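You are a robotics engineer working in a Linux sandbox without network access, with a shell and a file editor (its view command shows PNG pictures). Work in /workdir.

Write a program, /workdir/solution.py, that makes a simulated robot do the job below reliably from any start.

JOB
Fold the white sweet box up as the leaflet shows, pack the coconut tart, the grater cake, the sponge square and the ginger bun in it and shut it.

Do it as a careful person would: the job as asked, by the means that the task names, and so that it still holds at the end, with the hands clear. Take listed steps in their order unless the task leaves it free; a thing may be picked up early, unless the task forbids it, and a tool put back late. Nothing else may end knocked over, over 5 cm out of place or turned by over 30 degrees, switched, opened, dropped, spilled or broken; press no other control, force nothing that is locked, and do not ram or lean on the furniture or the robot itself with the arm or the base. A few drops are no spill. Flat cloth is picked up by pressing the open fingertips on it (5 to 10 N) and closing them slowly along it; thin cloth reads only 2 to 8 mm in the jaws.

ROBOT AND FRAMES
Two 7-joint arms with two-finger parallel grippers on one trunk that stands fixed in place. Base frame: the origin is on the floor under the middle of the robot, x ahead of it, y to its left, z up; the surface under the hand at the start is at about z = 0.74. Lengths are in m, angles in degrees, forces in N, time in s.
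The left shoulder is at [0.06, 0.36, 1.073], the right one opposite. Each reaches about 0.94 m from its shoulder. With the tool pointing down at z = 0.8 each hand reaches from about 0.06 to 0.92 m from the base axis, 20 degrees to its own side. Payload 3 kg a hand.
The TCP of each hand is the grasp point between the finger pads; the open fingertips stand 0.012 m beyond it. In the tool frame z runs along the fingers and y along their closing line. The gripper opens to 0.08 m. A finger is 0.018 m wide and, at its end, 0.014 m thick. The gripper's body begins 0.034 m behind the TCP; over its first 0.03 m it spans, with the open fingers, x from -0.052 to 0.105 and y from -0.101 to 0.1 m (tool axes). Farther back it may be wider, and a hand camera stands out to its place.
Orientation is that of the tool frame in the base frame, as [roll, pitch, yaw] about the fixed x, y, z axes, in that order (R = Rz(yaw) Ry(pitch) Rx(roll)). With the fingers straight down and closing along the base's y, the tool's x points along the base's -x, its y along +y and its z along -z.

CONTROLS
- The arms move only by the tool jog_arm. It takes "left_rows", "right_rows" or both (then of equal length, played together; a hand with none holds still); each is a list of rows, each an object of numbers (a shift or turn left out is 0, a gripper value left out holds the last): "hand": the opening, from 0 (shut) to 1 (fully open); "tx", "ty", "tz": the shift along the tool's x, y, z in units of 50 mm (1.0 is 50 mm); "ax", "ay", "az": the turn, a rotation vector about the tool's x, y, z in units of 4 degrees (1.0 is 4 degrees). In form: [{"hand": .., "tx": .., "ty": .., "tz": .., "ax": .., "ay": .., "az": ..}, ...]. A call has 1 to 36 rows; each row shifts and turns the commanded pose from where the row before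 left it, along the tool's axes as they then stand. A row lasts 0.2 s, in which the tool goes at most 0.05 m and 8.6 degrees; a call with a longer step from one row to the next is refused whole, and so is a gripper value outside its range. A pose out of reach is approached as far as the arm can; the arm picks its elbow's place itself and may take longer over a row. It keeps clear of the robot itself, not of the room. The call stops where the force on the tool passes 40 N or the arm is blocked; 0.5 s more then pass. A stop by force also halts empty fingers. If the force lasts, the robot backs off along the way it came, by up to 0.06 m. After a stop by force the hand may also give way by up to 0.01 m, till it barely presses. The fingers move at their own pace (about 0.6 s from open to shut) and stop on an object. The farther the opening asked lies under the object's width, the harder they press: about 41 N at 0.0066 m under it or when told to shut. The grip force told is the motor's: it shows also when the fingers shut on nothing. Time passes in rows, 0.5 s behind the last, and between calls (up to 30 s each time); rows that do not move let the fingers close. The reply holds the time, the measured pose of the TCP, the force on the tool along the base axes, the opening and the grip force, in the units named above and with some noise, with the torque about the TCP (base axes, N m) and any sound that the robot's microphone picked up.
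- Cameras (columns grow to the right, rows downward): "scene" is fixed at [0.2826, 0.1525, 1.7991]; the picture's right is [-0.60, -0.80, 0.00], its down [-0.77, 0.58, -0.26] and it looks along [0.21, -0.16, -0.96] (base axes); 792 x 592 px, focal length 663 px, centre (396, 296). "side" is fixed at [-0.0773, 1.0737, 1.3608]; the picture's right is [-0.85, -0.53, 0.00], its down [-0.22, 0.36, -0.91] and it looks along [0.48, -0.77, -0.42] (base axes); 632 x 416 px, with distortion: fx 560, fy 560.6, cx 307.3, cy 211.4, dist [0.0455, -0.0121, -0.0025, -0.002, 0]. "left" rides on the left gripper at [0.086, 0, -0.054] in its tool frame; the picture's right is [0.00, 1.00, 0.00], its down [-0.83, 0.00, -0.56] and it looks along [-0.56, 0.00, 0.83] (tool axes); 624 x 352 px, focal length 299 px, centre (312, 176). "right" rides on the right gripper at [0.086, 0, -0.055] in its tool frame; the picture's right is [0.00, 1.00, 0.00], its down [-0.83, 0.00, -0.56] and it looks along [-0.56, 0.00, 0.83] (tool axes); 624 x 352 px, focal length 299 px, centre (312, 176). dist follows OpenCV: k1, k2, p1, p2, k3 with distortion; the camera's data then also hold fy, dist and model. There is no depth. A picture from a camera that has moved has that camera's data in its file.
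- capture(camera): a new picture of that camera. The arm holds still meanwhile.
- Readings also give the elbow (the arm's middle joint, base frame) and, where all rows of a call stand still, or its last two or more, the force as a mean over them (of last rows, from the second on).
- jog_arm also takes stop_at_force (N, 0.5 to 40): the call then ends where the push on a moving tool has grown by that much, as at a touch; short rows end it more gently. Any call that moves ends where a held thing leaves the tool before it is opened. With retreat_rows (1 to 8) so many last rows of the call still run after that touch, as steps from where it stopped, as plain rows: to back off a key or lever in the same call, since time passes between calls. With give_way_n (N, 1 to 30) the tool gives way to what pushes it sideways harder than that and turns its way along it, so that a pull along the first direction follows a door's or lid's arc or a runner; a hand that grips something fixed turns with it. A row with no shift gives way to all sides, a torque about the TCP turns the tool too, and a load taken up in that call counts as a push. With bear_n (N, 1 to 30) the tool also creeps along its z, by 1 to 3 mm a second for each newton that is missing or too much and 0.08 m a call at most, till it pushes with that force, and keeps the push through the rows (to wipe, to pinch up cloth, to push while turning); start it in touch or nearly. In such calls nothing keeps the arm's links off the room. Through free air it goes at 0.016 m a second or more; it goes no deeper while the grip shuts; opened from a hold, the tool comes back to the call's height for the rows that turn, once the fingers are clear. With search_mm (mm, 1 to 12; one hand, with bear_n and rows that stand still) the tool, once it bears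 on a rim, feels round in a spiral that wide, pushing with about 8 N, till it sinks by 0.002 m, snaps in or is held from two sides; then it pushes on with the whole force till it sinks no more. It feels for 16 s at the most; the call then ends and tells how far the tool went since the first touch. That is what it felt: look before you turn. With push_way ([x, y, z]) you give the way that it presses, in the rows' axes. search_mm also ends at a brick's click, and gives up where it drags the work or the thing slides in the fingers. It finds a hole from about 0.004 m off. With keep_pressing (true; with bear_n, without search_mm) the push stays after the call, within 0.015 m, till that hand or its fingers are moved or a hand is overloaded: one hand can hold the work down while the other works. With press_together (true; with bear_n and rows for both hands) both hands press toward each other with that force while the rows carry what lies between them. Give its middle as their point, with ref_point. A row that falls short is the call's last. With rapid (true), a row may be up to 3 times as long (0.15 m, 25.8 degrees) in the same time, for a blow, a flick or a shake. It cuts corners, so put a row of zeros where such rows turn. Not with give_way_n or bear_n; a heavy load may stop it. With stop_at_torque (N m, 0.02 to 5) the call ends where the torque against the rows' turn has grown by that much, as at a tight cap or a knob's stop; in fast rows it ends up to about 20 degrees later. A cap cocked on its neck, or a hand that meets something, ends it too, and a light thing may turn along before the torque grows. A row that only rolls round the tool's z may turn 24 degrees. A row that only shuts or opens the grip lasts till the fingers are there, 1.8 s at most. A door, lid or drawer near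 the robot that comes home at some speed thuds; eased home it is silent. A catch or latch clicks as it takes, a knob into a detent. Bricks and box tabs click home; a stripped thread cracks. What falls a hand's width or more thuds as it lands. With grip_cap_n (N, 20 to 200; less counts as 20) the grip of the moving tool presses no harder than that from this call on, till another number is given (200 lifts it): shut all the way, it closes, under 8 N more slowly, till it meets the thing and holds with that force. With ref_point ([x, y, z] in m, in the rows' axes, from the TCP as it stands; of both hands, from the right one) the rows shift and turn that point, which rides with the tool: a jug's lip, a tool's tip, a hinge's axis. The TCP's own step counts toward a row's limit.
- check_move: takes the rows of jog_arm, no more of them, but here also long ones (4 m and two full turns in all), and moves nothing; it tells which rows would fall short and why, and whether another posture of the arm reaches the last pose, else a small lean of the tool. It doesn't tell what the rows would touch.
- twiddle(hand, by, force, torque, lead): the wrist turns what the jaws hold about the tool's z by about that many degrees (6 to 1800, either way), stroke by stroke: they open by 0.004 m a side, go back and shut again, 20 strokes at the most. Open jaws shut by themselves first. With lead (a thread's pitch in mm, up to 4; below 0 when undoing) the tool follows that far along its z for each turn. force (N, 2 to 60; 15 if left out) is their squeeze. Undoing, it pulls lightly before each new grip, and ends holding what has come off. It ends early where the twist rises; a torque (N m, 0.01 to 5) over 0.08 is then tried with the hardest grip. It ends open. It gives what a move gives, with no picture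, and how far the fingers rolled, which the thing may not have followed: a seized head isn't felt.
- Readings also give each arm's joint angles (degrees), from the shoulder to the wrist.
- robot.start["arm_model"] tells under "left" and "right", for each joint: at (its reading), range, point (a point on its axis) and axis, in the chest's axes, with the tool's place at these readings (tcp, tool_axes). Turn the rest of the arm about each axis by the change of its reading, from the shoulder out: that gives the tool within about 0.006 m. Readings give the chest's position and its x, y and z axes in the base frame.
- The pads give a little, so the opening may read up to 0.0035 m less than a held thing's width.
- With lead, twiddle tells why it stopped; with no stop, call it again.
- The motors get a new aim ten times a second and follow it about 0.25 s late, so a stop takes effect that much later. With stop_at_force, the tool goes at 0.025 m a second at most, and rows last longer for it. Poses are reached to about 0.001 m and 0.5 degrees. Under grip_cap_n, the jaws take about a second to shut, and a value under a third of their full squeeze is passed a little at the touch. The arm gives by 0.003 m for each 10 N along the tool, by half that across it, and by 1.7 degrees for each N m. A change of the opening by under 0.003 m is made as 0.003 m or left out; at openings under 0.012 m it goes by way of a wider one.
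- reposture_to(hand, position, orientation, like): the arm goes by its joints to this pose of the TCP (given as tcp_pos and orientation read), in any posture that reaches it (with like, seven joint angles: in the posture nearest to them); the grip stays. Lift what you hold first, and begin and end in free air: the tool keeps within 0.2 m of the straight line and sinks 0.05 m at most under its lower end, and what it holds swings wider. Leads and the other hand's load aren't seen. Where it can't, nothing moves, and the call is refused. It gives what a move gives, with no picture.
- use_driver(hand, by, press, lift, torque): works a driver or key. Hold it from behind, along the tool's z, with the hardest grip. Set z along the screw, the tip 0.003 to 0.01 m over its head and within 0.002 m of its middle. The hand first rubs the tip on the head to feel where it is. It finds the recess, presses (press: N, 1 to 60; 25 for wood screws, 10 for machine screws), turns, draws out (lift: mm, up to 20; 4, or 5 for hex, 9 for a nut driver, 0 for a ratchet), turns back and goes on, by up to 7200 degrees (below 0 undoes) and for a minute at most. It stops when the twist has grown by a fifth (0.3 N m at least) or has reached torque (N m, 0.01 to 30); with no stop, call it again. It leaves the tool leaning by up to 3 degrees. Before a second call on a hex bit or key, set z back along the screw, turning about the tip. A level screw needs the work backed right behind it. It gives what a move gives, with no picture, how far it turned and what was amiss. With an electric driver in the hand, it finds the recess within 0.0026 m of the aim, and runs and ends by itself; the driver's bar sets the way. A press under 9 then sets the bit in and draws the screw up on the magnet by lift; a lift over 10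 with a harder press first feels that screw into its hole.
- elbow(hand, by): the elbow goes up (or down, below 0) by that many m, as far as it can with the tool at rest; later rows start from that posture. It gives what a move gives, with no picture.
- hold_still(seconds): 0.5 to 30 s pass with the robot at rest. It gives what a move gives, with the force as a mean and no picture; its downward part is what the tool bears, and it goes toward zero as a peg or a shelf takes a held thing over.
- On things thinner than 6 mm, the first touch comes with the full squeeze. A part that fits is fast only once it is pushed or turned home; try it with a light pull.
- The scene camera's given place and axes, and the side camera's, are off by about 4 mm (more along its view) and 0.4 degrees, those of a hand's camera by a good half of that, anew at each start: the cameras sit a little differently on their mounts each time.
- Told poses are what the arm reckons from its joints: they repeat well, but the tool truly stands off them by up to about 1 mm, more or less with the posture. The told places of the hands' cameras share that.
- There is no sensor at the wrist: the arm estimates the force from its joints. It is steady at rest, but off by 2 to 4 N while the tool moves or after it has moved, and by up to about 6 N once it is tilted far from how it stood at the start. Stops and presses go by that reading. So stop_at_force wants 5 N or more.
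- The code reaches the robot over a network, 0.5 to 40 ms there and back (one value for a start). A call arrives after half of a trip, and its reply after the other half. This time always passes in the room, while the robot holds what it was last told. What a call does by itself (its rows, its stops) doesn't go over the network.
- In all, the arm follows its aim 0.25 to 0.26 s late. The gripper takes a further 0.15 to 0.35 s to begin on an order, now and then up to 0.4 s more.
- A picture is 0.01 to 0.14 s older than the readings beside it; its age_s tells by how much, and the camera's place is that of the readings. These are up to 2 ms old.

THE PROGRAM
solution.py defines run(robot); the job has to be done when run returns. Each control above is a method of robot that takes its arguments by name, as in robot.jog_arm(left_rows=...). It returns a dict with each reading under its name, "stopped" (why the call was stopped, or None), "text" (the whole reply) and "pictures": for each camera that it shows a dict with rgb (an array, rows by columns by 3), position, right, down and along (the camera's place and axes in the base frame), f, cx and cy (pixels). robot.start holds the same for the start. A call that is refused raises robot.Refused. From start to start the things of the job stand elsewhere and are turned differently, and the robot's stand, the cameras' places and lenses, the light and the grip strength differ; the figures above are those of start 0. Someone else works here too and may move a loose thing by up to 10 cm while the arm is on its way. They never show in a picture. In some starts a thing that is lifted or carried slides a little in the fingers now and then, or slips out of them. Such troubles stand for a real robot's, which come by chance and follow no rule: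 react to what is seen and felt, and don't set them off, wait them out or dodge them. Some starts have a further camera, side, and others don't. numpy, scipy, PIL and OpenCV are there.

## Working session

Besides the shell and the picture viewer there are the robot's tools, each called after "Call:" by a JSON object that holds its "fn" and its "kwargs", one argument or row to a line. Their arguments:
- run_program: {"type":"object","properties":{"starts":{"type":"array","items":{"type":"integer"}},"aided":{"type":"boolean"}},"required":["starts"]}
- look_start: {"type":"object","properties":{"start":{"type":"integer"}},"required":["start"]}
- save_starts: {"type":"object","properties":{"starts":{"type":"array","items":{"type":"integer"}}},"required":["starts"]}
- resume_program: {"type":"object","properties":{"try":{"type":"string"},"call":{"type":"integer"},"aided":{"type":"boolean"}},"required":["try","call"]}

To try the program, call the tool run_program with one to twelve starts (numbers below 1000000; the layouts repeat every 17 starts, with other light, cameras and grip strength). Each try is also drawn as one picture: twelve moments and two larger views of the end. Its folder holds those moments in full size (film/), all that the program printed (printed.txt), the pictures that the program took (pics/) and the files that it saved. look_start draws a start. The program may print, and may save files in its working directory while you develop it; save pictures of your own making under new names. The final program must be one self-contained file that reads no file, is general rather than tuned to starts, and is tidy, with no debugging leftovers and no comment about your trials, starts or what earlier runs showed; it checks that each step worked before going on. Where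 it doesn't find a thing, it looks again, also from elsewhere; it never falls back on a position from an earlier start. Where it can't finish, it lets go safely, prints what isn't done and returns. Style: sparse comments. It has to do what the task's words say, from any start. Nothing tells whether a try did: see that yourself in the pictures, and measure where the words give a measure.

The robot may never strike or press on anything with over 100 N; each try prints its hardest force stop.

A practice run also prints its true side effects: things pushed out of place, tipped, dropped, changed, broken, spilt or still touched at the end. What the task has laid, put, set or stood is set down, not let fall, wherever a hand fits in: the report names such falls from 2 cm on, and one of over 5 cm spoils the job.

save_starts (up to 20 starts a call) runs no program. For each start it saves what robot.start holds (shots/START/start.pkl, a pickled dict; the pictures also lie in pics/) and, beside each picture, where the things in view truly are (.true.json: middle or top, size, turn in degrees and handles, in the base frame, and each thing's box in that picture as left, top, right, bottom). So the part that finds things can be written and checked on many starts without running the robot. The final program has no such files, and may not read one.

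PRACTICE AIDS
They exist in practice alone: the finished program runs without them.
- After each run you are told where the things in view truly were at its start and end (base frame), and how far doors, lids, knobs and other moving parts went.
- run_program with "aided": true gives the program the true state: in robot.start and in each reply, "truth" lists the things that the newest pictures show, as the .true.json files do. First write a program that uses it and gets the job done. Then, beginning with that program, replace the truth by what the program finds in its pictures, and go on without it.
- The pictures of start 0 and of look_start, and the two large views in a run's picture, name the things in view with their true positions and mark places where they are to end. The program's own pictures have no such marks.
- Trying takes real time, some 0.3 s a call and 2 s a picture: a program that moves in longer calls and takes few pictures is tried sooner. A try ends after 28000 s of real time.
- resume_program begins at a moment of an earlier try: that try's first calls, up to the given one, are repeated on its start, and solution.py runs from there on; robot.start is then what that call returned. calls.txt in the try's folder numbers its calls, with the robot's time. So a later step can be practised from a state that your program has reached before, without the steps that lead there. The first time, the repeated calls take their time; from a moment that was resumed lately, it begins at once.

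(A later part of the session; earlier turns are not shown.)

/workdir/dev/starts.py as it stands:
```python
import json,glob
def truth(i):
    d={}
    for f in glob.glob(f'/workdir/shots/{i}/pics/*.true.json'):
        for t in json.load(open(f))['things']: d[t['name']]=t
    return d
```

```bash
cd /workdir && cat mk.sh lg.sh && cat dev/core.py
```

```text
#!/bin/sh
cd /workdir; cat dev/core.py dev/box.py dev/steps.py dev/dbg.py dev/$1.py > solution.py
#!/bin/sh
cd /workdir; d=$(ls -d runs/* | tail -1); echo $d; cut -c1-${1:-220} $d/log.txt; grep -A12 Traceback $d/printed.txt | tail -12; date +%T
"""Fold the sweet box, pack the four sweets and shut it.

Lengths are in mm, angles in degrees. Poses are (point, axes) pairs in the work frame: its origin is
on the table under the middle of the box's base, u runs across the blank, v toward the lid.
"""
import cv2
import numpy as np
from scipy.spatial.transform import Rotation

HANDS = ('left', 'right')
OTHER = {'left': 'right', 'right': 'left'}


class Trouble(Exception):
    """A step did not go as planned."""


def V(*a):
    return np.array(a, float)


def sind(a):
    return np.sin(np.radians(a))


def cosd(a):
    return np.cos(np.radians(a))


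def Rx(a):
    return Rotation.from_euler('x', a, degrees=True).as_matrix()


def Ry(a):
    return Rotation.from_euler('y', a, degrees=True).as_matrix()


def Rz(a):
    return Rotation.from_euler('z', a, degrees=True).as_matrix()


def tool(yaw, lean=0.0, roll=0.0):
    """Fingers down, closing along yaw + 90; the hand leans toward yaw, then rolls about the fingers."""
    return Rz(yaw) @ Ry(lean) @ np.diag([-1.0, 1.0, -1.0]) @ Rz(roll)


def at(point, offset, R):
    """The pose that puts the tool's point `offset` on `point`."""
    return V(*point) - R @ V(*offset), R


def moved(pose, du=0.0, dv=0.0, dz=0.0):
    return pose[0] + V(du, dv, dz), pose[1]


def between(a, b, n):
    turn = Rotation.from_matrix(a[1].T @ b[1]).as_rotvec()
    return [(a[0] + (b[0] - a[0]) * t, a[1] @ Rotation.from_rotvec(turn * t).as_matrix())
            for t in np.arange(1, n + 1) / n]


def pieces(a, b, step, turn):
    angle = np.degrees(Rotation.from_matrix(a[1].T @ b[1]).magnitude())
    return max(1, int(np.ceil(max(np.linalg.norm(b[0] - a[0]) / step, angle / turn) - 1e-6)))


# ---------------------------------------------------------------- arm model (the left arm mirrors the right)

LINKS = [(0, 0, 0), (0, 0, -90), (0, 316, 90), (82.5, 0, 90), (-82.5, 384, -90), (0, 0, 90), (88, 0, 90)]
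SIGN = V(1, 1, 1, -1, 1, -1, 1)
ZERO = V(0, 0, 0, 0, 0, 180, 45)
LOW = V(-164, -99, -164, 6, -164, -33, -209)
HIGH = V(164, 99, 164, 174, 164, 179, 119)
SHOULDER = V(60, -360, 1073)
MIRROR = {'left': V(1, -1, 1), 'right': V(1, 1, 1)}
FLANGE = np.block([[Rz(135) @ np.diag([1, 1, 1]), V(0, 0, 207)[:, None]], [V(0, 0, 0, 1)]])
PARK = V(-35, -5, 0, 125, 0, 55, -35)
CAPSULES = [(1, (0, 0, -70), (0, 0, 70), 62), (1, (0, 0, 0), (0, -190, 0), 60), (2, (0, 0, -120), (0, 0, -70), 58),
            (2, (0, 0, -70), (82, 55, 0), 56), (3, (0, 0, -58), (0, 0, 58), 56), (3, (0, 0, 55), (-82, 75, 0), 56),
            (4, (0, 0, -300), (0, 0, -220), 57), (4, (0, 15, -215), (0, 55, -150), 50),
            (4, (0, 70, -150), (0, 90, -20), 34), (4, (0, 45, 0), (0, 82, 0), 50), (5, (0, 0, -10), (0, 0, 15), 50),
            (5, (20, 0, 10), (88, 0, 5), 48), (5, (88, -25, 0), (88, 45, 0), 47), (6, (0, 0, 50), (0, 0, 75), 46),
            (6, (30, 30, 82), (58, 58, 82), 27), (7, (0, -75, -95), (0, 75, -95), 32),
            (7, (0, -78, -58), (0, 78, -58), 26), (7, (88, 0, -55), (30, 0, -88), 20),
            (7, (-38, 0, -58), (-38, 0, -75), 22), (7, (0, -40, -3), (0, 40, -3), 15)]
BALLS = np.array([(link, *(V(*a) + (V(*b) - a) * t), 1, r) for link, a, b, r in CAPSULES
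                  for t in np.linspace(0, 1, int(np.linalg.norm(V(*b) - a) / (0.8 * r)) + 2)])
BALL_LINK, BALL_R = BALLS[:, 0].astype(int), BALLS[:, 5]


def frames(q):
    t = np.radians(q * SIGN + ZERO)
    T = np.eye(4)
    T[:3, 3] = SHOULDER
    out = []
    for i, (a, d, twist) in enumerate(LINKS):
        c, s, ca, sa = np.cos(t[..., i]), np.sin(t[..., i]), cosd(twist), sind(twist)
        o = 0 * c
        A = np.stack([c, -s, o, o + a, s * ca, c * ca, o - sa, o - d * sa,
                      s * sa, c * sa, o + ca, o + d * ca, o, o, o, o + 1], -1)
        T = T @ A.reshape(*c.shape, 4, 4)
        out.append(T)
    return np.stack(out + [T @ FLANGE], -3)


def mirrored(hand, pose):
    m = MIRROR[hand]
    return pose[0] * m, pose[1] * np.outer(m, m)


def tool_pose(hand, q):
    T = frames(q)[7]
    return mirrored(hand, (T[:3, 3], T[:3, :3]))


def follow(hand, q, pose, rounds):
    """Least joint change from each posture in q to the pose, and how far each ends from it."""
    p, R = mirrored(hand, pose)
    for _ in range(rounds):
        F = frames(q)
        axes, tcp = F[:, :7, :3, 2] * SIGN[:, None], F[:, 7:, :3, 3]
        miss = np.hstack([(p - tcp[:, 0]) / 200,
                          Rotation.from_matrix(R @ F[:, 7, :3, :3].transpose(0, 2, 1)).as_rotvec()])
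        J = np.concatenate([np.cross(axes, tcp - F[:, :7, :3, 3]) / 200, axes], 2)
        dq = (J @ np.linalg.solve(J.transpose(0, 2, 1) @ J + 1e-4 * np.eye(6), miss[..., None]))[..., 0]
        dq *= np.minimum(1, 0.4 / (np.abs(dq).max(1, keepdims=True) + 1e-9))
        q = np.clip(q + np.degrees(dq), LOW, HIGH)
    return q, 200 * np.linalg.norm(miss, axis=1)


def balls(hand, q):
    F = frames(np.asarray(q, float))[..., BALL_LINK, :3, :]
    return np.einsum('...ij,...j->...i', F, BALLS[:, 1:5]) * MIRROR[hand]


def arm_gap(A, B):
    """Least distance between two arms, each given by its balls."""
    d = (A * A).sum(-1)[..., :, None] + (B * B).sum(-1)[..., None, :] - 2 * A @ np.swapaxes(B, -1, -2)
    return (np.sqrt(np.maximum(d, 0)) - BALL_R[:, None] - BALL_R).min((-1, -2))


def solid_gap(P, solids):
    """Least distance from an arm to blocks (centre, axes, half sizes) and to the robot's columns."""
    outer = BALL_LINK >= 4
    foot = np.stack([P[..., 0] - SHOULDER[0], np.abs(P[..., 1]) + SHOULDER[1],
                     np.maximum(P[..., 2] - SHOULDER[2], 0)], -1)
    gap = (np.linalg.norm(foot, axis=-1) - BALL_R - 85)[..., outer].min(-1)
    for centre, axes, half in solids:
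        d = np.abs((P - centre) @ axes) - half
        d = np.linalg.norm(np.maximum(d, 0), axis=-1) + np.minimum(d.max(-1), 0)
        gap = np.minimum(gap, (d - BALL_R).min(-1))
    return gap


class Plan:
    """One way for a hand to go through a list of poses; room is the least margin on the way."""

    def __init__(self, hand, key, poses, path, body, room, cost):
        self.hand, self.key, self.poses, self.path, self.body = hand, key, poses, path, body
        self.room, self.cost = room, cost


class Arms:
    """Moves the two arms in the work frame."""

    def __init__(self, robot):
        self.robot, self.last = robot, robot.start
        self.table = 740.0
        self.origin, self.axes = V(0, 0, self.table), np.eye(3)
        self.fixtures, self.clutter = [], []
        self.aim = {h: self.measured(h) for h in HANDS}

    def measured(self, hand):
        axes = Rotation.from_euler('xyz', self.last[hand + '_orientation'], degrees=True).as_matrix()
        return 1000 * V(*self.last[hand + '_tcp_pos']), axes

    def joints(self, hand):
        return V(*self.last[hand + '_joint angles'])

    def width(self, hand):
        return 1000 * self.last[hand + '_width']

    def force(self, hand):
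        return self.axes.T @ V(*self.last[hand + '_ft_force'])

    def world(self, pose):
        return self.origin + self.axes @ pose[0], self.axes @ pose[1]

    def local(self, pose):
        return self.axes.T @ (pose[0] - self.origin), self.axes.T @ pose[1]

    def pose(self, hand):
        return self.local(self.aim[hand])

    def lag(self, hand):
        """How far the tool is pushed off its aim."""
        return self.axes.T @ (self.measured(hand)[0] - self.aim[hand][0])

    def call(self, name, **arguments):
        try:
            reply = getattr(self.robot, name)(**arguments)
        except self.robot.Refused as refusal:
            raise Trouble(f'{name} was refused: {refusal}') from None
        if 'left_tcp_pos' in reply:
            self.last = reply
        return reply

    def wait(self, seconds):
        self.call('hold_still', seconds=seconds)

    def move(self, ways, step=40, turn=7, widths=None, **options):
        """Take each hand through its list of poses, in straight pieces."""
        ways = {h: [self.world(p) for p in way] for h, way in ways.items()}
        rows = {h: [] for h in ways}
        for i in range(max(map(len, ways.values()))):
            goal = {h: way[min(i, len(way) - 1)] for h, way in ways.items()}
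            n = max(pieces(self.aim[h], goal[h], step, turn) for h in ways)
            for h in ways:
                for p, R in between(self.aim[h], goal[h], n):
                    p0, R0 = self.aim[h]
                    row = np.r_[R0.T @ (p - p0) / 50, Rotation.from_matrix(R0.T @ R).as_rotvec(degrees=True) / 4]
                    rows[h].append(dict(zip(('tx', 'ty', 'tz', 'ax', 'ay', 'az'), map(float, row))))
                    self.aim[h] = p, R
        for h, width in (widths or {}).items():
            for row in rows[h]:
                row['hand'] = float(width) / 80
        for i in range(0, len(next(iter(rows.values()))), 36):
            try:
                reply = self.call('jog_arm', **{h + '_rows': r[i:i + 36] for h, r in rows.items()}, **options)
                fault = reply['stopped'] or ('out of reach' in reply['text'] and 'a pose was out of reach')
            except Trouble as trouble:
                fault = str(trouble)
            if fault:
                self.aim.update({h: self.measured(h) for h in ways})
                if 'stop_at_force' in options:
                    return fault
                raise Trouble(fault)
        return None

    def go(self, hand, *poses, width=None, **options):
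        return self.move({hand: poses}, widths=None if width is None else {hand: width}, **options)

    def shift(self, hand, du=0.0, dv=0.0, dz=0.0, **options):
        return self.go(hand, moved(self.pose(hand), du, dv, dz), **options)

    def grip(self, hand, width, **options):
        return self.go(hand, self.pose(hand), width=width, **options)

    def plans(self, hand, variants):
        """All workable postures for each variant, a list of poses under some key; earlier ones are preferred."""
        found = []
        for rank, (key, poses) in enumerate(variants.items()):
            way = [self.world(p) for p in poses]
            x, y, _ = way[0][0] * MIRROR[hand] - SHOULDER
            seeds = [(np.degrees(np.arctan2(y, x)) - 0.7 * swivel, 35, swivel, 100, 0, 50, roll)
                     for swivel in (-75, -50, -25, 0, 25, 50, 75) for roll in (-160, -45, 70)]
            q, miss = follow(hand, np.vstack([seeds, self.joints(hand)]), way[0], 22)
            q = q[miss < 1]
            q = q[np.unique(np.round(q / 8), axis=0, return_index=True)[1]]
            if not len(q):
                continue
            path, worst = [q], np.zeros(len(q))
            for a, b in zip(way, way[1:]):
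                for pose in between(a, b, pieces(a, b, 70, 20)):
                    q, miss = follow(hand, q, pose, 4)
                    path.append(q)
                    worst = np.maximum(worst, miss)
            path = np.stack(path, 1)
            body = balls(hand, path)
            slack = np.minimum(np.minimum(path - LOW, HIGH - path).min(-1), path[..., 3] - 28)
            low = (body[..., 2] - BALL_R)[..., BALL_LINK < 7].min(-1) - self.table - 50
            room = np.minimum.reduce([4 * (slack - 2), low, 2 * solid_gap(body, self.fixtures)]).min(1)
            change = np.abs(path[:, 0] - self.joints(hand)) @ V(1, 1, 1, 1, 1, 1, 0.4)
            cost = 2 * rank + 0.03 * change + 0.04 * np.abs(path[:, 0, [2, 4]]).sum(1)
            found += [Plan(hand, key, poses, *f) for f, w in zip(zip(path, body, room, cost), worst) if w < 1]
        return found

    @staticmethod
    def merit(room, cost):
        return min(room, 40) - cost

    def choose(self, variants, hands=HANDS, busy=False):
        """The best plan for a job of one hand; with busy, the other hand has to stay where it is."""
        best, top = None, -np.inf
        for hand in hands:
            other = OTHER[hand]
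            there = balls(other, self.joints(other) if busy else PARK)
            for plan in self.plans(hand, variants):
                plan.room = min(plan.room, arm_gap(plan.body, there).min() - 10)
                if plan.room > 0 and self.merit(plan.room, plan.cost) > top:
                    best, top = plan, self.merit(plan.room, plan.cost)
        if best is None:
            raise Trouble('no posture reaches the work')
        return best

    def choose_pair(self, holder, holds, variants):
        """The best plans for one hand that holds the work and the other that works on it."""
        works = [p for p in self.plans(OTHER[holder], variants) if p.room > 0]
        best, top = None, -np.inf
        for hold in sorted(self.plans(holder, holds), key=lambda p: -self.merit(p.room, p.cost)):
            for work in works:
                room, cost = min(hold.room, work.room), hold.cost + work.cost
                if room > 0 and self.merit(room, cost) > top:
                    room = min(room, arm_gap(work.body, hold.body[-1]).min() - 10)
                    if room > 0 and self.merit(room, cost) > top:
                        best, top = (hold, work), self.merit(room, cost)
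                        hold.shared = work.shared = room
        if best is None:
            raise Trouble('no two postures reach the work together')
        return best

    def route(self, hand, goal):
        """Postures to pass on the way to goal, and the least clearance."""
        start, other = self.joints(hand), balls(OTHER[hand], self.joints(OTHER[hand]))
        t = np.linspace(0, 1, 13)[:, None]

        def offset(q, dy, dz):
            p, R = tool_pose(hand, q)
            return follow(hand, q[None], (p + V(0, -dy, dz) * MIRROR[hand], R), 8)[0][0]

        def clearance(way):
            P = balls(hand, np.vstack([a + (b - a) * t for a, b in zip(way, way[1:])]))
            gaps = arm_gap(P, other) - 10, solid_gap(P, self.fixtures + self.clutter)
            return min(g.min() + max(0, 25 - min(g[0], g[-1])) for g in gaps)

        ways = [[], [offset((start + goal) / 2, 0, 100)], [offset(start, 0, 120), offset(goal, 0, 120)],
                [offset(start, 150, 30), offset(goal, 150, 30)], [PARK],
                [offset(start, 0, 150), PARK, offset(goal, 0, 150)], [offset(start, 150, 80), PARK, offset(goal, 150, 80)]]
        rated = [(way + [goal], clearance([start] + way + [goal])) for way in ways]
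        return max(rated, key=lambda r: min(r[1], 20) - len(r[0]))

    def travel(self, hand, goal, pose=None):
        """Go through free air to a posture, and to the pose that goes with it."""
        way, clearance = self.route(hand, goal)
        if clearance < 0:
            raise Trouble('no clear way for the arm')
        for q in way:
            start = self.joints(hand)
            n = int(np.abs((q - start) * V(1, 1, 1, 1, 1, 1, 0.3)).max() // 70) + 1
            for k in range(1, n + 1):
                like = start + (q - start) * k / n
                p, R = self.world(pose) if pose and q is goal and k == n else tool_pose(hand, like)
                try:
                    reply = self.call('reposture_to', hand=hand, position=(p / 1000).tolist(), like=like.tolist(),
                                      orientation=Rotation.from_matrix(R).as_euler('xyz', degrees=True).tolist())
                finally:
                    self.aim[hand] = self.measured(hand)
                if reply['stopped']:
                    raise Trouble(reply['stopped'])
                self.aim[hand] = p, R

    def park(self, hand):
        if np.abs(self.joints(hand) - PARK).max() > 5:
            self.travel(hand, PARK)

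    def start(self, plan, busy=False):
        """Bring the hand to the plan's first pose, with the other hand out of its way unless that is busy."""
        other = OTHER[plan.hand]
        if not busy and (arm_gap(plan.body, balls(other, self.joints(other))).min() < 60
                         or self.route(plan.hand, plan.path[0])[1] < 20):
            self.park(other)
        self.travel(plan.hand, plan.path[0], plan.poses[0])
        return plan.hand
```

```bash
cd /workdir && cat dev/box.py dev/steps.py dev/dbg.py
```

```text
# ---------------------------------------------------------------- the blank

def both(half):
    """An outline that is the same on either side of the v axis."""
    return half + [(-u, v) for u, v in half[::-1]]


WING = [(77, 142), (92, 147), (105, 157), (114, 171), (118, 188), (118, 277), (108, 291), (77, 291)]
# name: (parent, a point of its crease, the way it runs from there, outline on the flat blank)
PANELS = {'base': (None, None, None, both([(81.5, -86.5), (81.5, 86.5)])),
          'front': ('base', (0, -86.5), -90, both([(82, -135.5), (82, -86.5)])),
          'top': ('front', (0, -135.5), -90, both([(78, -141.5), (78, -135.5)])),
          'inner': ('top', (0, -141.5), -90, both([(75, -188), (78, -141.5)])),
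          'back': ('base', (0, 86.5), 90, both([(81, 86.5), (81, 135.5)])),
          'lid': ('back', (0, 135.5), 90, both([(77, 135.5), (77, 298)])),
          'flap': ('lid', (0, 298), 90, both([(72, 298), (60, 338)]))}
SIDES = {1: 'far', -1: 'near'}
ENDS = {1: 'back', -1: 'front'}
for s, name in SIDES.items():
    for part, (parent, (u, v), way, outline) in {
            'side': ('base', (81.5, 0), 90 - 90 * s, [(81.5, -83), (130, -83), (130, 84), (81.5, 84)]),
            'back ear': (name + ' side', (0, 84), 90, [(84, 84), (128, 84), (128, 120), (118, 140), (84, 140)]),
            'front ear': (name + ' side', (0, -83), -90, [(84, -142), (118, -142), (128, -122), (128, -83), (84, -83)]),
            'wing': ('lid', (77, 0), 90 - 90 * s, WING)}.items():
        PANELS[f'{name} {part}'] = parent, (s * u, v), way, [(s * u, v) for u, v in outline][::s]


def folded(name, angles):
    """Shift and turn that take a panel from its place on the flat blank to its place at these crease angles."""
    parent, point, way, _ = PANELS[name]
    if parent is None:
        return np.zeros(3), np.eye(3)
    p, R = folded(parent, angles)
    turn = Rotation.from_rotvec(V(sind(way), -cosd(way), 0) * angles.get(name, 0), degrees=True).as_matrix()
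    point = V(*point, 1.5)
    return p + R @ (point - turn @ point), R @ turn


def riding(name, angles, pose):
    """Where a pose that is given on the flat blank ends up when it rides on a panel."""
    p, R = folded(name, angles)
    return p + R @ pose[0], R @ pose[1]


def astride(u, v, way, roll):
    """On the flat blank: the jaws on the card's faces with their tips at (u, v), reaching in from `way`."""
    return at((u, v, 1.5), (0, 0, 12), tool(way, 90, roll))


# ---------------------------------------------------------------- folding

def foot(u, v, z, R, width=0):
    """The pose with the lowest corner of the fingertips at height z and their middle over (u, v)."""
    drop = 9 * abs(R[2, 0]) + (width / 2 + 14) * abs(R[2, 1])
    return at((u, v, z + drop), (0, 0, 12), R)


def holds(places, yaws, leans, width=0, z=3):
    """Ways to press the card down with the fingertips."""
    return {(u, v, yaw, lean, roll): [moved(foot(u, v, z, tool(yaw, lean, roll), width), dz=dz) for dz in (75, 0)]
            for u, v in places for yaw in yaws for lean, roll in leans}


class Crease:
    """A crease on the table at (u, v), whose panel lies toward yaw when flat; roll turns the hand round."""

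    def __init__(self, u, v, yaw, length, roll=0):
        self.point, self.axes, self.length, self.roll = V(u, v, 1.5), Rz(yaw), length, roll

    def pose(self, out, up, lean, across=0.0, depth=12.0):
        """The jaws close across the crease; (out, up) is where the point (across, depth) of the tool goes."""
        lean = Ry(lean)
        p = V(out, 0, up) - lean @ V(across, 0, -depth)
        return self.point + self.axes @ p, self.axes @ lean @ tool(-90, 0, self.roll)

    def pad(self, a, squeeze, below=0.0):
        """The outer pad of the open jaws on the panel's edge, reaching `below` under it."""
        return self.pose(self.length * cosd(a) + 1.5 * sind(a) - squeeze, self.length * sind(a) - 1.5 - below, 3, 30)

    def bite(self, a, lean, depth):
        """The panel's edge between the jaws."""
        slant = abs(90 - lean - a)
        r = self.length - (depth + 3 * sind(slant)) / cosd(slant) / 2
        return self.pose(r * cosd(a), r * sind(a), lean, 0, 12 - depth / 2)

    def pinch(self, a, depth):
        return moved(self.bite(a, 90 - a, depth), dz=2)

    def tip(self, a, push):
        """The shut fingertips on the panel's edge."""
        return self.pose(self.length * cosd(a), self.length * sind(a) + 1.5 * abs(cosd(a)) - push, 0)


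def span(a, b, step):
    return np.linspace(a, b, int(np.ceil(abs(b - a) / step)) + 1)[1:]


class Folder(Arms):
    def press(self, plan, depth=8, width=0, busy=False):
        hand = self.start(plan, busy)
        self.go(hand, moved(plan.poses[-1], dz=5), width=width)
        self.go(hand, moved(plan.poses[-1], dz=-depth), step=3)
        self.st('hold', hand)

    def unpress(self, hand, height=75):
        self.shift(hand, dz=16, step=5)
        self.shift(hand, dz=height - 8)

    def stroke(self, hand, crease, top):
        """Press the pad against the flat panel's edge and take it up; True if the edge stayed on the pad."""
        self.go(hand, moved(crease.pad(0, -5), dz=4), width=60)
        self.go(hand, crease.pad(0, -5, 1), crease.pad(0, 7, 1), step=3)
        self.go(hand, *[crease.pad(a, np.interp(a, (25, 45), (7, 5)), 1) for a in span(0, top, 4)], step=5)
        self.wait(1.5)
        self.st(f'stroke{top}', hand)
        held = self.last[hand + '_grip_force'] > 1.5
        self.go(hand, crease.pad(top, 1, 1), crease.pad(top * 0.7, -1, 1), crease.pad(top * 0.4, -7, 1), step=6)
        self.st('rel')
        return held

    @staticmethod
    def first_bite(crease, a):
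        lean = min(22, a)
        return lean, min(11, (crease.length * sind(a) - 1.5 - 14 * sind(lean)) / cosd(lean))

    def flip(self, hand, crease, a):
        """Shut the jaws on a slightly raised panel and lift, so that it turns up between them."""
        lean, depth = self.first_bite(crease, a)
        self.go(hand, moved(crease.bite(a, lean, depth), dz=5), width=34)
        self.go(hand, crease.bite(a, lean, depth), step=3)
        self.grip(hand, 0)
        self.st('shut', hand)
        self.go(hand, *[moved(crease.bite(b, lean, depth), dz=1) for b in span(a, 90 - lean, 10)], step=6)
        self.st('flip', hand)
        return 90 - lean, depth

    def swing(self, hand, crease, depth, a, b):
        self.go(hand, *[crease.pinch(c, depth) for c in span(a, b, 5)], step=8, turn=5)
        self.st(f'swing{b}', hand)

    def overfold(self, hand, crease, a, top=148):
        self.go(hand, crease.tip(a, -3), width=0)
        self.go(hand, crease.tip(a, 3), step=3)
        self.st('on', hand)
        self.go(hand, *[crease.tip(b, 3) for b in span(a, 100, 5)], step=4)
        self.st('100', hand)
        self.go(hand, *[crease.tip(b, 3) for b in span(100, top, 6)], step=5)
        self.wait(4)
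        self.st('top', hand)
        self.go(hand, *[crease.tip(b, 2) for b in span(top, 90, 7)], crease.tip(90, -12), step=6)
        self.go(hand, crease.tip(90, -60))
        self.st('rel', hand)


def side(s, v, roll):
    return Crease(81.5 * s, v, 90 - 90 * s, 48.5, roll)


def ear_way(s, e, yaw, top=140):
    """The shut fingers' way round the crease of the ear at side s and end e."""
    R = tool(yaw)
    way = []
    for a in (-25, *span(-25, top, 15)):
        along, out = V(-s * sind(a), e * cosd(a), 0), V(s * cosd(a), e * sind(a), 0)
        reach = 9 * abs(out @ R[:, 0]) + 15 * abs(out @ R[:, 1])
        way.append((V(83 * s, 83.5 * e, 24) + 36 * along + (1.5 + reach) * out, R))
    return way


def side_way(s, v, yaw, top=155):
    """The shut fingers' way that pushes side s over."""
    R = tool(yaw)
    reach = 9 * abs(R[0, 0]) + 14 * abs(R[0, 1])
    way = [(V(s * (81.5 + 39 * cosd(a) + 1.5 * sind(a) + reach), v, 13.5 + 39 * sind(a) - 1.5 * cosd(a)), R)
           for a in span(80, top, 10)]
    return [moved(way[0], 28 * s, 0, -5)] + way

np.set_printoptions(suppress=True, precision=1, linewidth=200)
LOG=open('log.txt','w')
def log(*a): print(*a,file=LOG,flush=True)
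SHORT={'right side':'RS','left side':'LS','right back ear':'RB','left back ear':'LB','right front ear':'RF','left front ear':'LF','front wall':'FW','wall top':'WT','inner wall':'IW','back wall':'BW','lid':'LID','lid flap':'FL','right lid wing':'RW','left lid wing':'LW'}
class Debug:
    truth={}; seen=set(); n=0; verbose=False
    def note(s,rep):
        if rep.get('truth'):
            s.seen=set()
            for t in rep['truth']: s.truth[t['name']]=t; s.seen.add(t['name'])
    def call(s,name,**kw):
        try: rep=super().call(name,**kw)
        except Trouble as t: log(s.n,'REFUSED',t); raise
        s.n+=1; s.note(rep)
        extra=[l for l in rep['text'].split('\n') if l.strip() and not l.startswith(('t:','left_','right_','chest','stopped','left joints','right joints','picture','stops so far'))]
        if name=='capture': extra=[]
        if extra or rep['stopped']: log(s.n,name,'TEXT',extra,'STOP',rep['stopped'])
        if name=='reposture_to':
            d=np.abs(s.joints(kw['hand'])-kw['like']).max()
            if d>3 or s.verbose: log(s.n,'repost',kw['hand'],rep['t'],s.joints(kw['hand']),V(*kw['like']))
        return rep
    def ang(s,k): return s.truth['white sweet box '+{v:k for k,v in SHORT.items()}[k]]['now']
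    def true_frame(s):
        B=s.truth['white sweet box']; x,y=np.array(B['centre'][:2])*1000; yaw=B['yaw']; ys=[]
        for a,b_,off in (('left side','right side',0),('front wall','back wall',-90)):
            a,b_='white sweet box '+a,'white sweet box '+b_
            if a in s.seen and b_ in s.seen:
                d=np.array(s.truth[b_]['pivot'])-s.truth[a]['pivot']; ys.append(np.degrees(np.arctan2(d[1],d[0]))+off)
        return x,y,np.mean([yaw]+[q for q in ys if abs(q-yaw)<1])
    def frame(s,f=None):
        x,y,yaw=f or s.true_frame(); s.origin=V(x,y,740); s.axes=Rz(yaw)
    def st(s,tag,*hs):
        B=s.truth.get('white sweet box')
        bx='' if B is None else f"box{s.axes.T@(np.array(B['centre'])*1000-s.origin)} {B['yaw']:.0f} t{B['tilt']}"
        log(s.n,tag,*[f"{h[0]}{s.local(s.measured(h))[0]} e{s.lag(h)} F{s.force(h)} w{s.width(h):.1f}/{s.last[h+'_grip_force']:.0f}" for h in hs],' '.join(f"{SHORT[k[16:]]}{'' if k in s.seen else '?'}={t['now']:.0f}" for k,t in s.truth.items() if 'now' in t and abs(t['now'])>1.4),bx)
    def cap(s,c): return s.call('capture',camera=c)['pictures'][c]
    def start(s,plan,busy=False):
        log(s.n,'plan',plan.hand,plan.key,'room %.0f/%.0f'%(plan.room,getattr(plan,'shared',99)),plan.path[0].round())
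        return super().start(plan,busy)
class Bot(Debug,Folder): pass
def run(robot):
    b=Bot(robot); b.note(robot.start)
    try: main(b)
    except Trouble as t:
        log('TROUBLE',t); b.st('halt','left','right')
```

```bash
cd /workdir && cat dev/t21.py dev/t29.py; cat dev/off.py
```

```text
def main(b):
    b.frame((500.2,208,-7.3)); b.fixtures=[(V(872,54,873)+Rz(7)@V(-11,0,-9),Rz(7)@Ry(26.8),V(20,210,150))]
    b.clutter=[(b.origin,b.axes,V(130,340,50))]
    def tilt(c,t): return moved(c.pinch(90,11),163*(cosd(t)-1),0,163*sind(t))
    hold,work=b.choose_pair('right',holds([(-45,-45)],(225,),((25,180),),70),{r:[moved(c.pad(0,-6),dz=75),c.pad(0,7),c.pad(42,2)] for r in (0,180) for c in [side(1,25,r)]})
    b.park('left'); b.press(hold,9,70); b.start(work,True); c=side(1,25,work.key)
    for k in range(3):
        b.pad_lift('left',c,b.ang('RS'),42)
        if b.ang('RS')>14: break
    else: return
    b.shift('right',dz=14,step=5); b.shift('right',-60,-25,15); b.shift('left',dz=30); b.frame(); a=b.ang('RS'); c=side(1,20,work.key)
    a,e=b.flip('left',c,a); b.swing('left',c,e,a,90); b.frame()
    p=foot(-104,-45,3,tool(225,25,180)); b.go('right',moved(p,dz=20),width=0); b.go('right',moved(p,dz=5)); b.go('right',moved(p,dz=-8),step=3)
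    b.go('left',*[tilt(c,t) for t in span(0,46,8)],step=10); b.wait(3); b.st('tilt',*HANDS)
    b.go('left',*[tilt(c,t) for t in span(46,24,8)],step=15); b.shift('right',dz=30,step=6); b.shift('right',-30,-60,50)
    b.go('left',tilt(c,12),tilt(c,2),step=15); b.go('left',tilt(c,0),step=3); b.st('down','left'); b.park('right')
    b.swing('left',c,e,90,126); b.wait(4); b.swing('left',c,e,126,75); b.grip('left',30); b.shift('left',dz=60); b.st('rel'); b.frame()
    a=b.ang('LS')
    if a<10: return
    work=b.choose({r:[moved(c.bite(a,20,11),dz=70),c.bite(a,20,11),c.pinch(70,11),c.pinch(126,11)] for r in (0,180) for c in [side(-1,0,r)]})
    h=b.start(work); c=side(-1,0,work.key); a,e=b.flip(h,c,a); b.swing(h,c,e,a,126); b.wait(4); b.swing(h,c,e,126,75); b.grip(h,30); b.shift(h,dz=60); b.st('rel'); b.frame()
    for s,k in ((-1,'LS'),(1,'RS')):
        a=b.ang(k)
        work=b.choose({r:[c.tip(a,-60),c.tip(a,0),c.tip(150,0)] for r in (0,180) for c in [side(s,0,r)]})
        h=b.start(work); b.overfold(h,side(s,0,work.key),a); b.frame()
    b.cap('side')
def setup(b):
    b.frame(); b.fixtures=[(V(872,54,873)+Rz(7)@V(-11,0,-9),Rz(7)@Ry(26.8),V(20,210,150))]
    b.clutter=[(b.origin,b.axes,V(130,340,60))]
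def ear(s,e,r,a,up=0): return riding(f'{SIDES[s]} {ENDS[e]} ear',{SIDES[s]+' side':83,f'{SIDES[s]} {ENDS[e]} ear':a},astride(s*(108+up),e*(83.5+42),90-90*s,r))
def ears(b,e):
    top=145 if e>0 else 108
    holder='right' if e>0 else 'left'
    hs=holds([(0,-174)],(-90,),((10,0),(5,180)),70) if e>0 else holds([(0,126)],(90,),((18,180),(25,0)),70)
    if e>0: ws={y:[moved(side_way(1,10,y)[0],dz=60)]+[side_way(s,10,y)[k] for s in (1,-1) for k in (0,-1)] for y in (90,-90)}
    else: ws={r:[ear(1,e,r,0,60),ear(1,e,r,0),ear(1,e,r,70),ear(1,e,r,top)] for r in (90,-90)}
    hold,work=b.choose_pair(holder,hs,ws)
    b.park(work.hand); b.press(hold,7,70); h=work.hand
    if e>0:
      b.start(work,True)
      for s in (1,-1):
        w=side_way(s,10,work.key,157)
        b.go(h,moved(w[0],dz=45),width=0); b.go(h,w[0]); b.go(h,*w[1:],step=10)
        b.wait(4); b.st('held',h); b.go(h,*w[-2:0:-1],moved(w[1],8*s),step=15); b.shift(h,dz=45); b.st('rel')
    for s in (1,-1):
        work=b.choose({r:[ear(s,e,r,0,60),ear(s,e,r,0),ear(s,e,r,70),ear(s,e,r,top)] for r in (90,-90)},(h,),True); b.start(work,True); r=work.key
        b.go(h,ear(s,e,r,-5,30),width=36); b.go(h,ear(s,e,r,-5)); b.grip(h,0)
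        b.go(h,*[ear(s,e,r,a) for a in span(-10,75,8)],turn=8.3)
        b.go(h,*[ear(s,e,r,a) for a in span(75,top,8)],turn=8.3)
        b.wait(3)
        b.go(h,*[ear(s,e,r,a) for a in span(top,top*.6,8)],turn=8.3); b.grip(h,20); b.go(h,ear(s,e,r,top*.6,60)); b.st('rel')
    if e>0: b.unpress(holder); b.frame()
def front(b):
    def carry(r,f,t): return moved(riding('inner',{'front':f,'top':t},astride(0,-177,-90,r+90)),dz=1)
    ws={r:[moved(c.pad(0,-5),dz=75),c.pad(0,7),c.bite(25,22,11),carry(r,0,68),carry(r,78,32),F.pose(0,30,0)] for r in (0,180) for c,F in [(Crease(0,-135.5,-90,52.5,r),Crease(0,-86.5,-90,101.5,r))]}
    work=b.choose(ws,('right',),True); h=b.start(work,True); r=work.key; c=Crease(0,-135.5,-90,52.5,r)
    for k in range(3):
        b.stroke(h,c,60); a=b.ang('WT')+b.ang('IW')
        if a>18: break
    b.shift(h,dz=20)
    b.flip(h,c,a)
    for k in (.25,.5,.75,1):
        b.go(h,*[carry(r,78*q,68-36*q) for q in (k-.17,k-.08,k)],step=8,turn=5); b.st('carry',h)
    b.wait(3); b.go(h,*[carry(r,f,32) for f in span(78,46,8)],step=10); b.grip(h,30); b.shift(h,dz=30); b.st('rel',h)
    c=Crease(0,-86.5,-90,101.5,r)
    B=lambda v,z: c.pose(-86.5-v,z-1.5,0,-26)
    b.go(h,B(-165,110),width=52); b.go(h,B(-165,62)); b.st('behind',h)
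    for p in ((-100,68),(-70,68),(-52,58),(-47,48),(-50,36),(-56,27)):
        b.go(h,B(*p),step=8); b.st(f'roll{p}',h)
    b.cap('side'); b.cap('right')
    b.go(h,c.pose(-2,26.5,0),width=0,step=1.5); b.st('pinch',*HANDS); b.wait(2)
    b.cap('side'); b.grip(h,30); b.st('open'); b.shift(h,dz=70); b.unpress('left'); b.st('rel'); b.cap('side')
def main(b):
    setup(b); ears(b,1); ears(b,-1); front(b)
import sys,pickle,time,json; sys.path.insert(0,'/workdir/dev')
from starts import truth
exec(open('/workdir/dev/core.py').read()); exec(open("/workdir/dev/box.py").read()); exec(open("/workdir/dev/steps.py").read())
np.set_printoptions(suppress=True, precision=1, linewidth=200)
BOX=[(533,143,5),(382,224,-16),(517,191,50),(500,208,-7),(650,253,14),(615,233,-31),(603,341,6),(593,156,24),(594,172,26),(636,156,10),(635,219,5),(574,115,11),(570,195,19),(597,219,11),(564,172,41),(601,178,-2),(609,234,-19)]
def slab(x,y,yaw):
    Z=Rz(yaw+90); return (V(x,y,873)+Z@V(-29+18,0,-9),Z@Ry(26.8),V(20,210,150))
def bot(i):
    class R: start=pickle.load(open(f'/workdir/shots/{i}/start.pkl','rb'))
    a=Folder(R); x,y,yaw=BOX[i]; a.origin=V(x,y,740); a.axes=Rz(yaw)
    L=truth(i).get('leaflet')
    if L: a.fixtures=[slab(L['centre'][0]*1000,L['centre'][1]*1000,L['yaw'])]
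    return a
def pair(name,holder,hs,ws,idx=range(17)):
    out=[]
    for i in idx:
        try: h,w=bot(i).choose_pair(holder,hs,ws); out.append(f'{i}:{h.shared:.0f}{h.key[2:] if isinstance(h.key,tuple) else h.key}{w.key}'.replace(' ',''))
        except Trouble: out.append(f'{i}:--')
    print(name,' '.join(out),flush=True)
def single(name,ws,hands=HANDS):
    out=[]
    for i in range(17):
        try: p=bot(i).choose(ws,hands); out.append(f'{i}:{p.hand[0]}{p.room:.0f}/{p.key}'.replace(' ',''))
        except Trouble: out.append(f'{i}:--')
    print(name,' '.join(out),flush=True)
```

```bash
cd /workdir && ./lg.sh 200; ls runs/049_start3 runs/049_start3/pics runs/049_start3/film start0/pics; cat dev/t28.py | tail -22
```

```text
runs/049_start3
1 repost left 110.0 [-40.2  -5.    5.  124.9   0.7  55.1 -35.5] [-35.  -5.   0. 125.   0.  55. -35.]
1 plan right (0, -174, -90, 5, 180) room 51/39 [ 20.  28.  22. 124. -14.  27. -32.]
5 hold r[   0.6 -175.1   15.6] e[ 0.6 -0.   6.9] F[-1.5 -4.5 17. ] w70.0/0 LS=71 RS=70 box[0. 0. 2.] -6 t0
5 plan left -90 room 39/39 [-21.  31.  36. 119. -29.  39. -61.]
10 held l[61.5 10.2 35.7] e[1.3 0.2 5.6] F[ 4.6  1.9 12. ] w0.0/34 LS=70 RS=146 RB=-22 RF=-22 box[0. 0. 1.] -6 t0
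12 rel LS=70 RS=84 RB=-7 RF=-7 box[0. 0. 2.] -6 t0
16 held l[-60.1  10.9  34.3] e[0.1 0.9 4.2] F[-3.5  1.5 14.9] w0.0/34 LS=148 LB=-28 LF=-27 RS=84 RB=-7 RF=-7 box[2.  0.2 1. ] -7 t0
18 rel LS=85 LB=-10 LF=-10 RS=84 RB=-7 RF=-7 box[2.  0.2 2. ] -6 t0
18 plan left 90 room 44/99 [ -1.  24.   4. 123.  -3.  41. -90.]
28 rel LS?=85 LB=-10 LF=-10 RS=83 RB=82 RF=-7 box[0.9 1.1 2. ] -6 t0
28 plan left 90 room 42/99 [101.  25. -82. 161.  72.  24.  36.]
29 repost left 164.5 [ 76.1  -7.6 -70.2 148.7  -7.2  40.7  48.7] [ 81.  -10.  -75.4 148.6 -11.   41.2  51.6]
40 rel LS=83 LB=82 LF=-10 RS?=83 RB=82 RF=-7 box[-0.1  1.   2. ] -6 t0
43 plan left (0, 126, 90, 18, 180) room 47/47 [  54.   22.  -53.  140.   58.   43. -142.]
44 repost left 191.5 [  50.7   20.6  -49.3  140.7   56.2   41.4 -141. ] [  53.9   22.2  -52.6  140.4   57.8   43.2 -142.1]
46 hold l[  0.  129.4  16.8] e[ 0.  -0.3  6.6] F[-2.5 -2.8 22. ] w70.0/0 LS=83 LB=82 LF?=-10 RS=83 RB=82 RF?=-7 box[0. 0. 1.] -6 t0
46 plan right -90 room 52/99 [ 31.  42.   9.  92.  -1.  52. -45.]
56 rel LS?=83 LB=82 LF?=-10 RS=84 RB=82 RF=60 box[1.  0.1 2. ] -6 t0
56 plan right 90 room 45/99 [ 57.  23.  -3. 127. -11.  27. -19.]
66 rel LS=83 LB=82 LF=61 RS?=84 RB=82 RF?=60 box[-0.1  1.   2. ] -6 t0
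TROUBLE no posture reaches the work
66 halt l[  0.8 130.2  16.5] e[0.8 0.5 6.3] F[ 0.8 -0.6 21.5] w70.0/0 r[ -55.8 -100.7  104.4] e[-0.5  0.4  0.4] F[ 2.   0.4 -2.5] w20.5/0 LS=83 LB=82 LF=61 RS?=84 RB=82 RF?=60 box[-0.1  1.   2. ] -6 t
07:25:57
runs/049_start3:
calls.txt
film
film.png
log.txt
printed.txt
solution.py

runs/049_start3/film:
00_108s.png
01_115s.png
02_128s.png
03_136s.png
04_144s.png
05_152s.png
06_170s.png
07_179s.png
08_192s.png
09_202s.png
10_226s.png
11_230s.png

start0/pics:
000_left.json
000_left.png
000_right.json
000_right.png
000_scene.json
000_scene.png
000_side.json
000_side.png
    if e>0: b.unpress(holder); b.frame()
def front(b):
    hs=holds([(0,126)],(90,),((18,180),(25,0)),70)
    a=b.ang('WT')+b.ang('IW')
    def carry(r,f,t): return moved(riding('inner',{'front':f,'top':t},astride(0,-177,-90,r+90)),dz=1)
    ws={r:[moved(c.bite(a,22,11),dz=75),c.bite(a,22,11),carry(r,0,68),carry(r,78,32),F.pose(0,30,0)] for r in (0,180) for c,F in [(Crease(0,-135.5,-90,52.5,r),Crease(0,-86.5,-90,101.5,r))]}
    hold,work=b.choose_pair('left',hs,ws); r=work.key
    b.press(hold,7,70); h=b.start(work,True); c=Crease(0,-135.5,-90,52.5,r)
    b.flip(h,c,a)
    for k in (.25,.5,.75,1):
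        b.go(h,*[carry(r,78*q,68-36*q) for q in (k-.17,k-.08,k)],step=8,turn=5); b.st('carry',h)
    b.wait(3); b.go(h,*[carry(r,f,32) for f in span(78,46,8)],step=10); b.grip(h,30); b.shift(h,dz=30); b.st('rel',h)
    c=Crease(0,-86.5,-90,101.5,r)
    B=lambda v,z: c.pose(-86.5-v,z-1.5,0,-26)
    b.go(h,B(-165,110),width=52); b.go(h,B(-165,62)); b.st('behind',h)
    for p in ((-100,66),(-75,64),(-62,56),(-59,46),(-60,36),(-62,28)):
        b.go(h,B(*p),step=8); b.st(f'roll{p}',h)
    b.cap('side'); b.cap('right')
    b.go(h,c.pose(-2,26.5,0),width=0,step=1.5); b.st('pinch',*HANDS); b.wait(2)
    b.cap('side'); b.grip(h,30); b.st('open'); b.shift(h,dz=70); b.unpress('left'); b.st('rel'); b.cap('side')
def main(b):
    setup(b); front(b)ls: cannot access 'runs/049_start3/pics': No such file or directory
```

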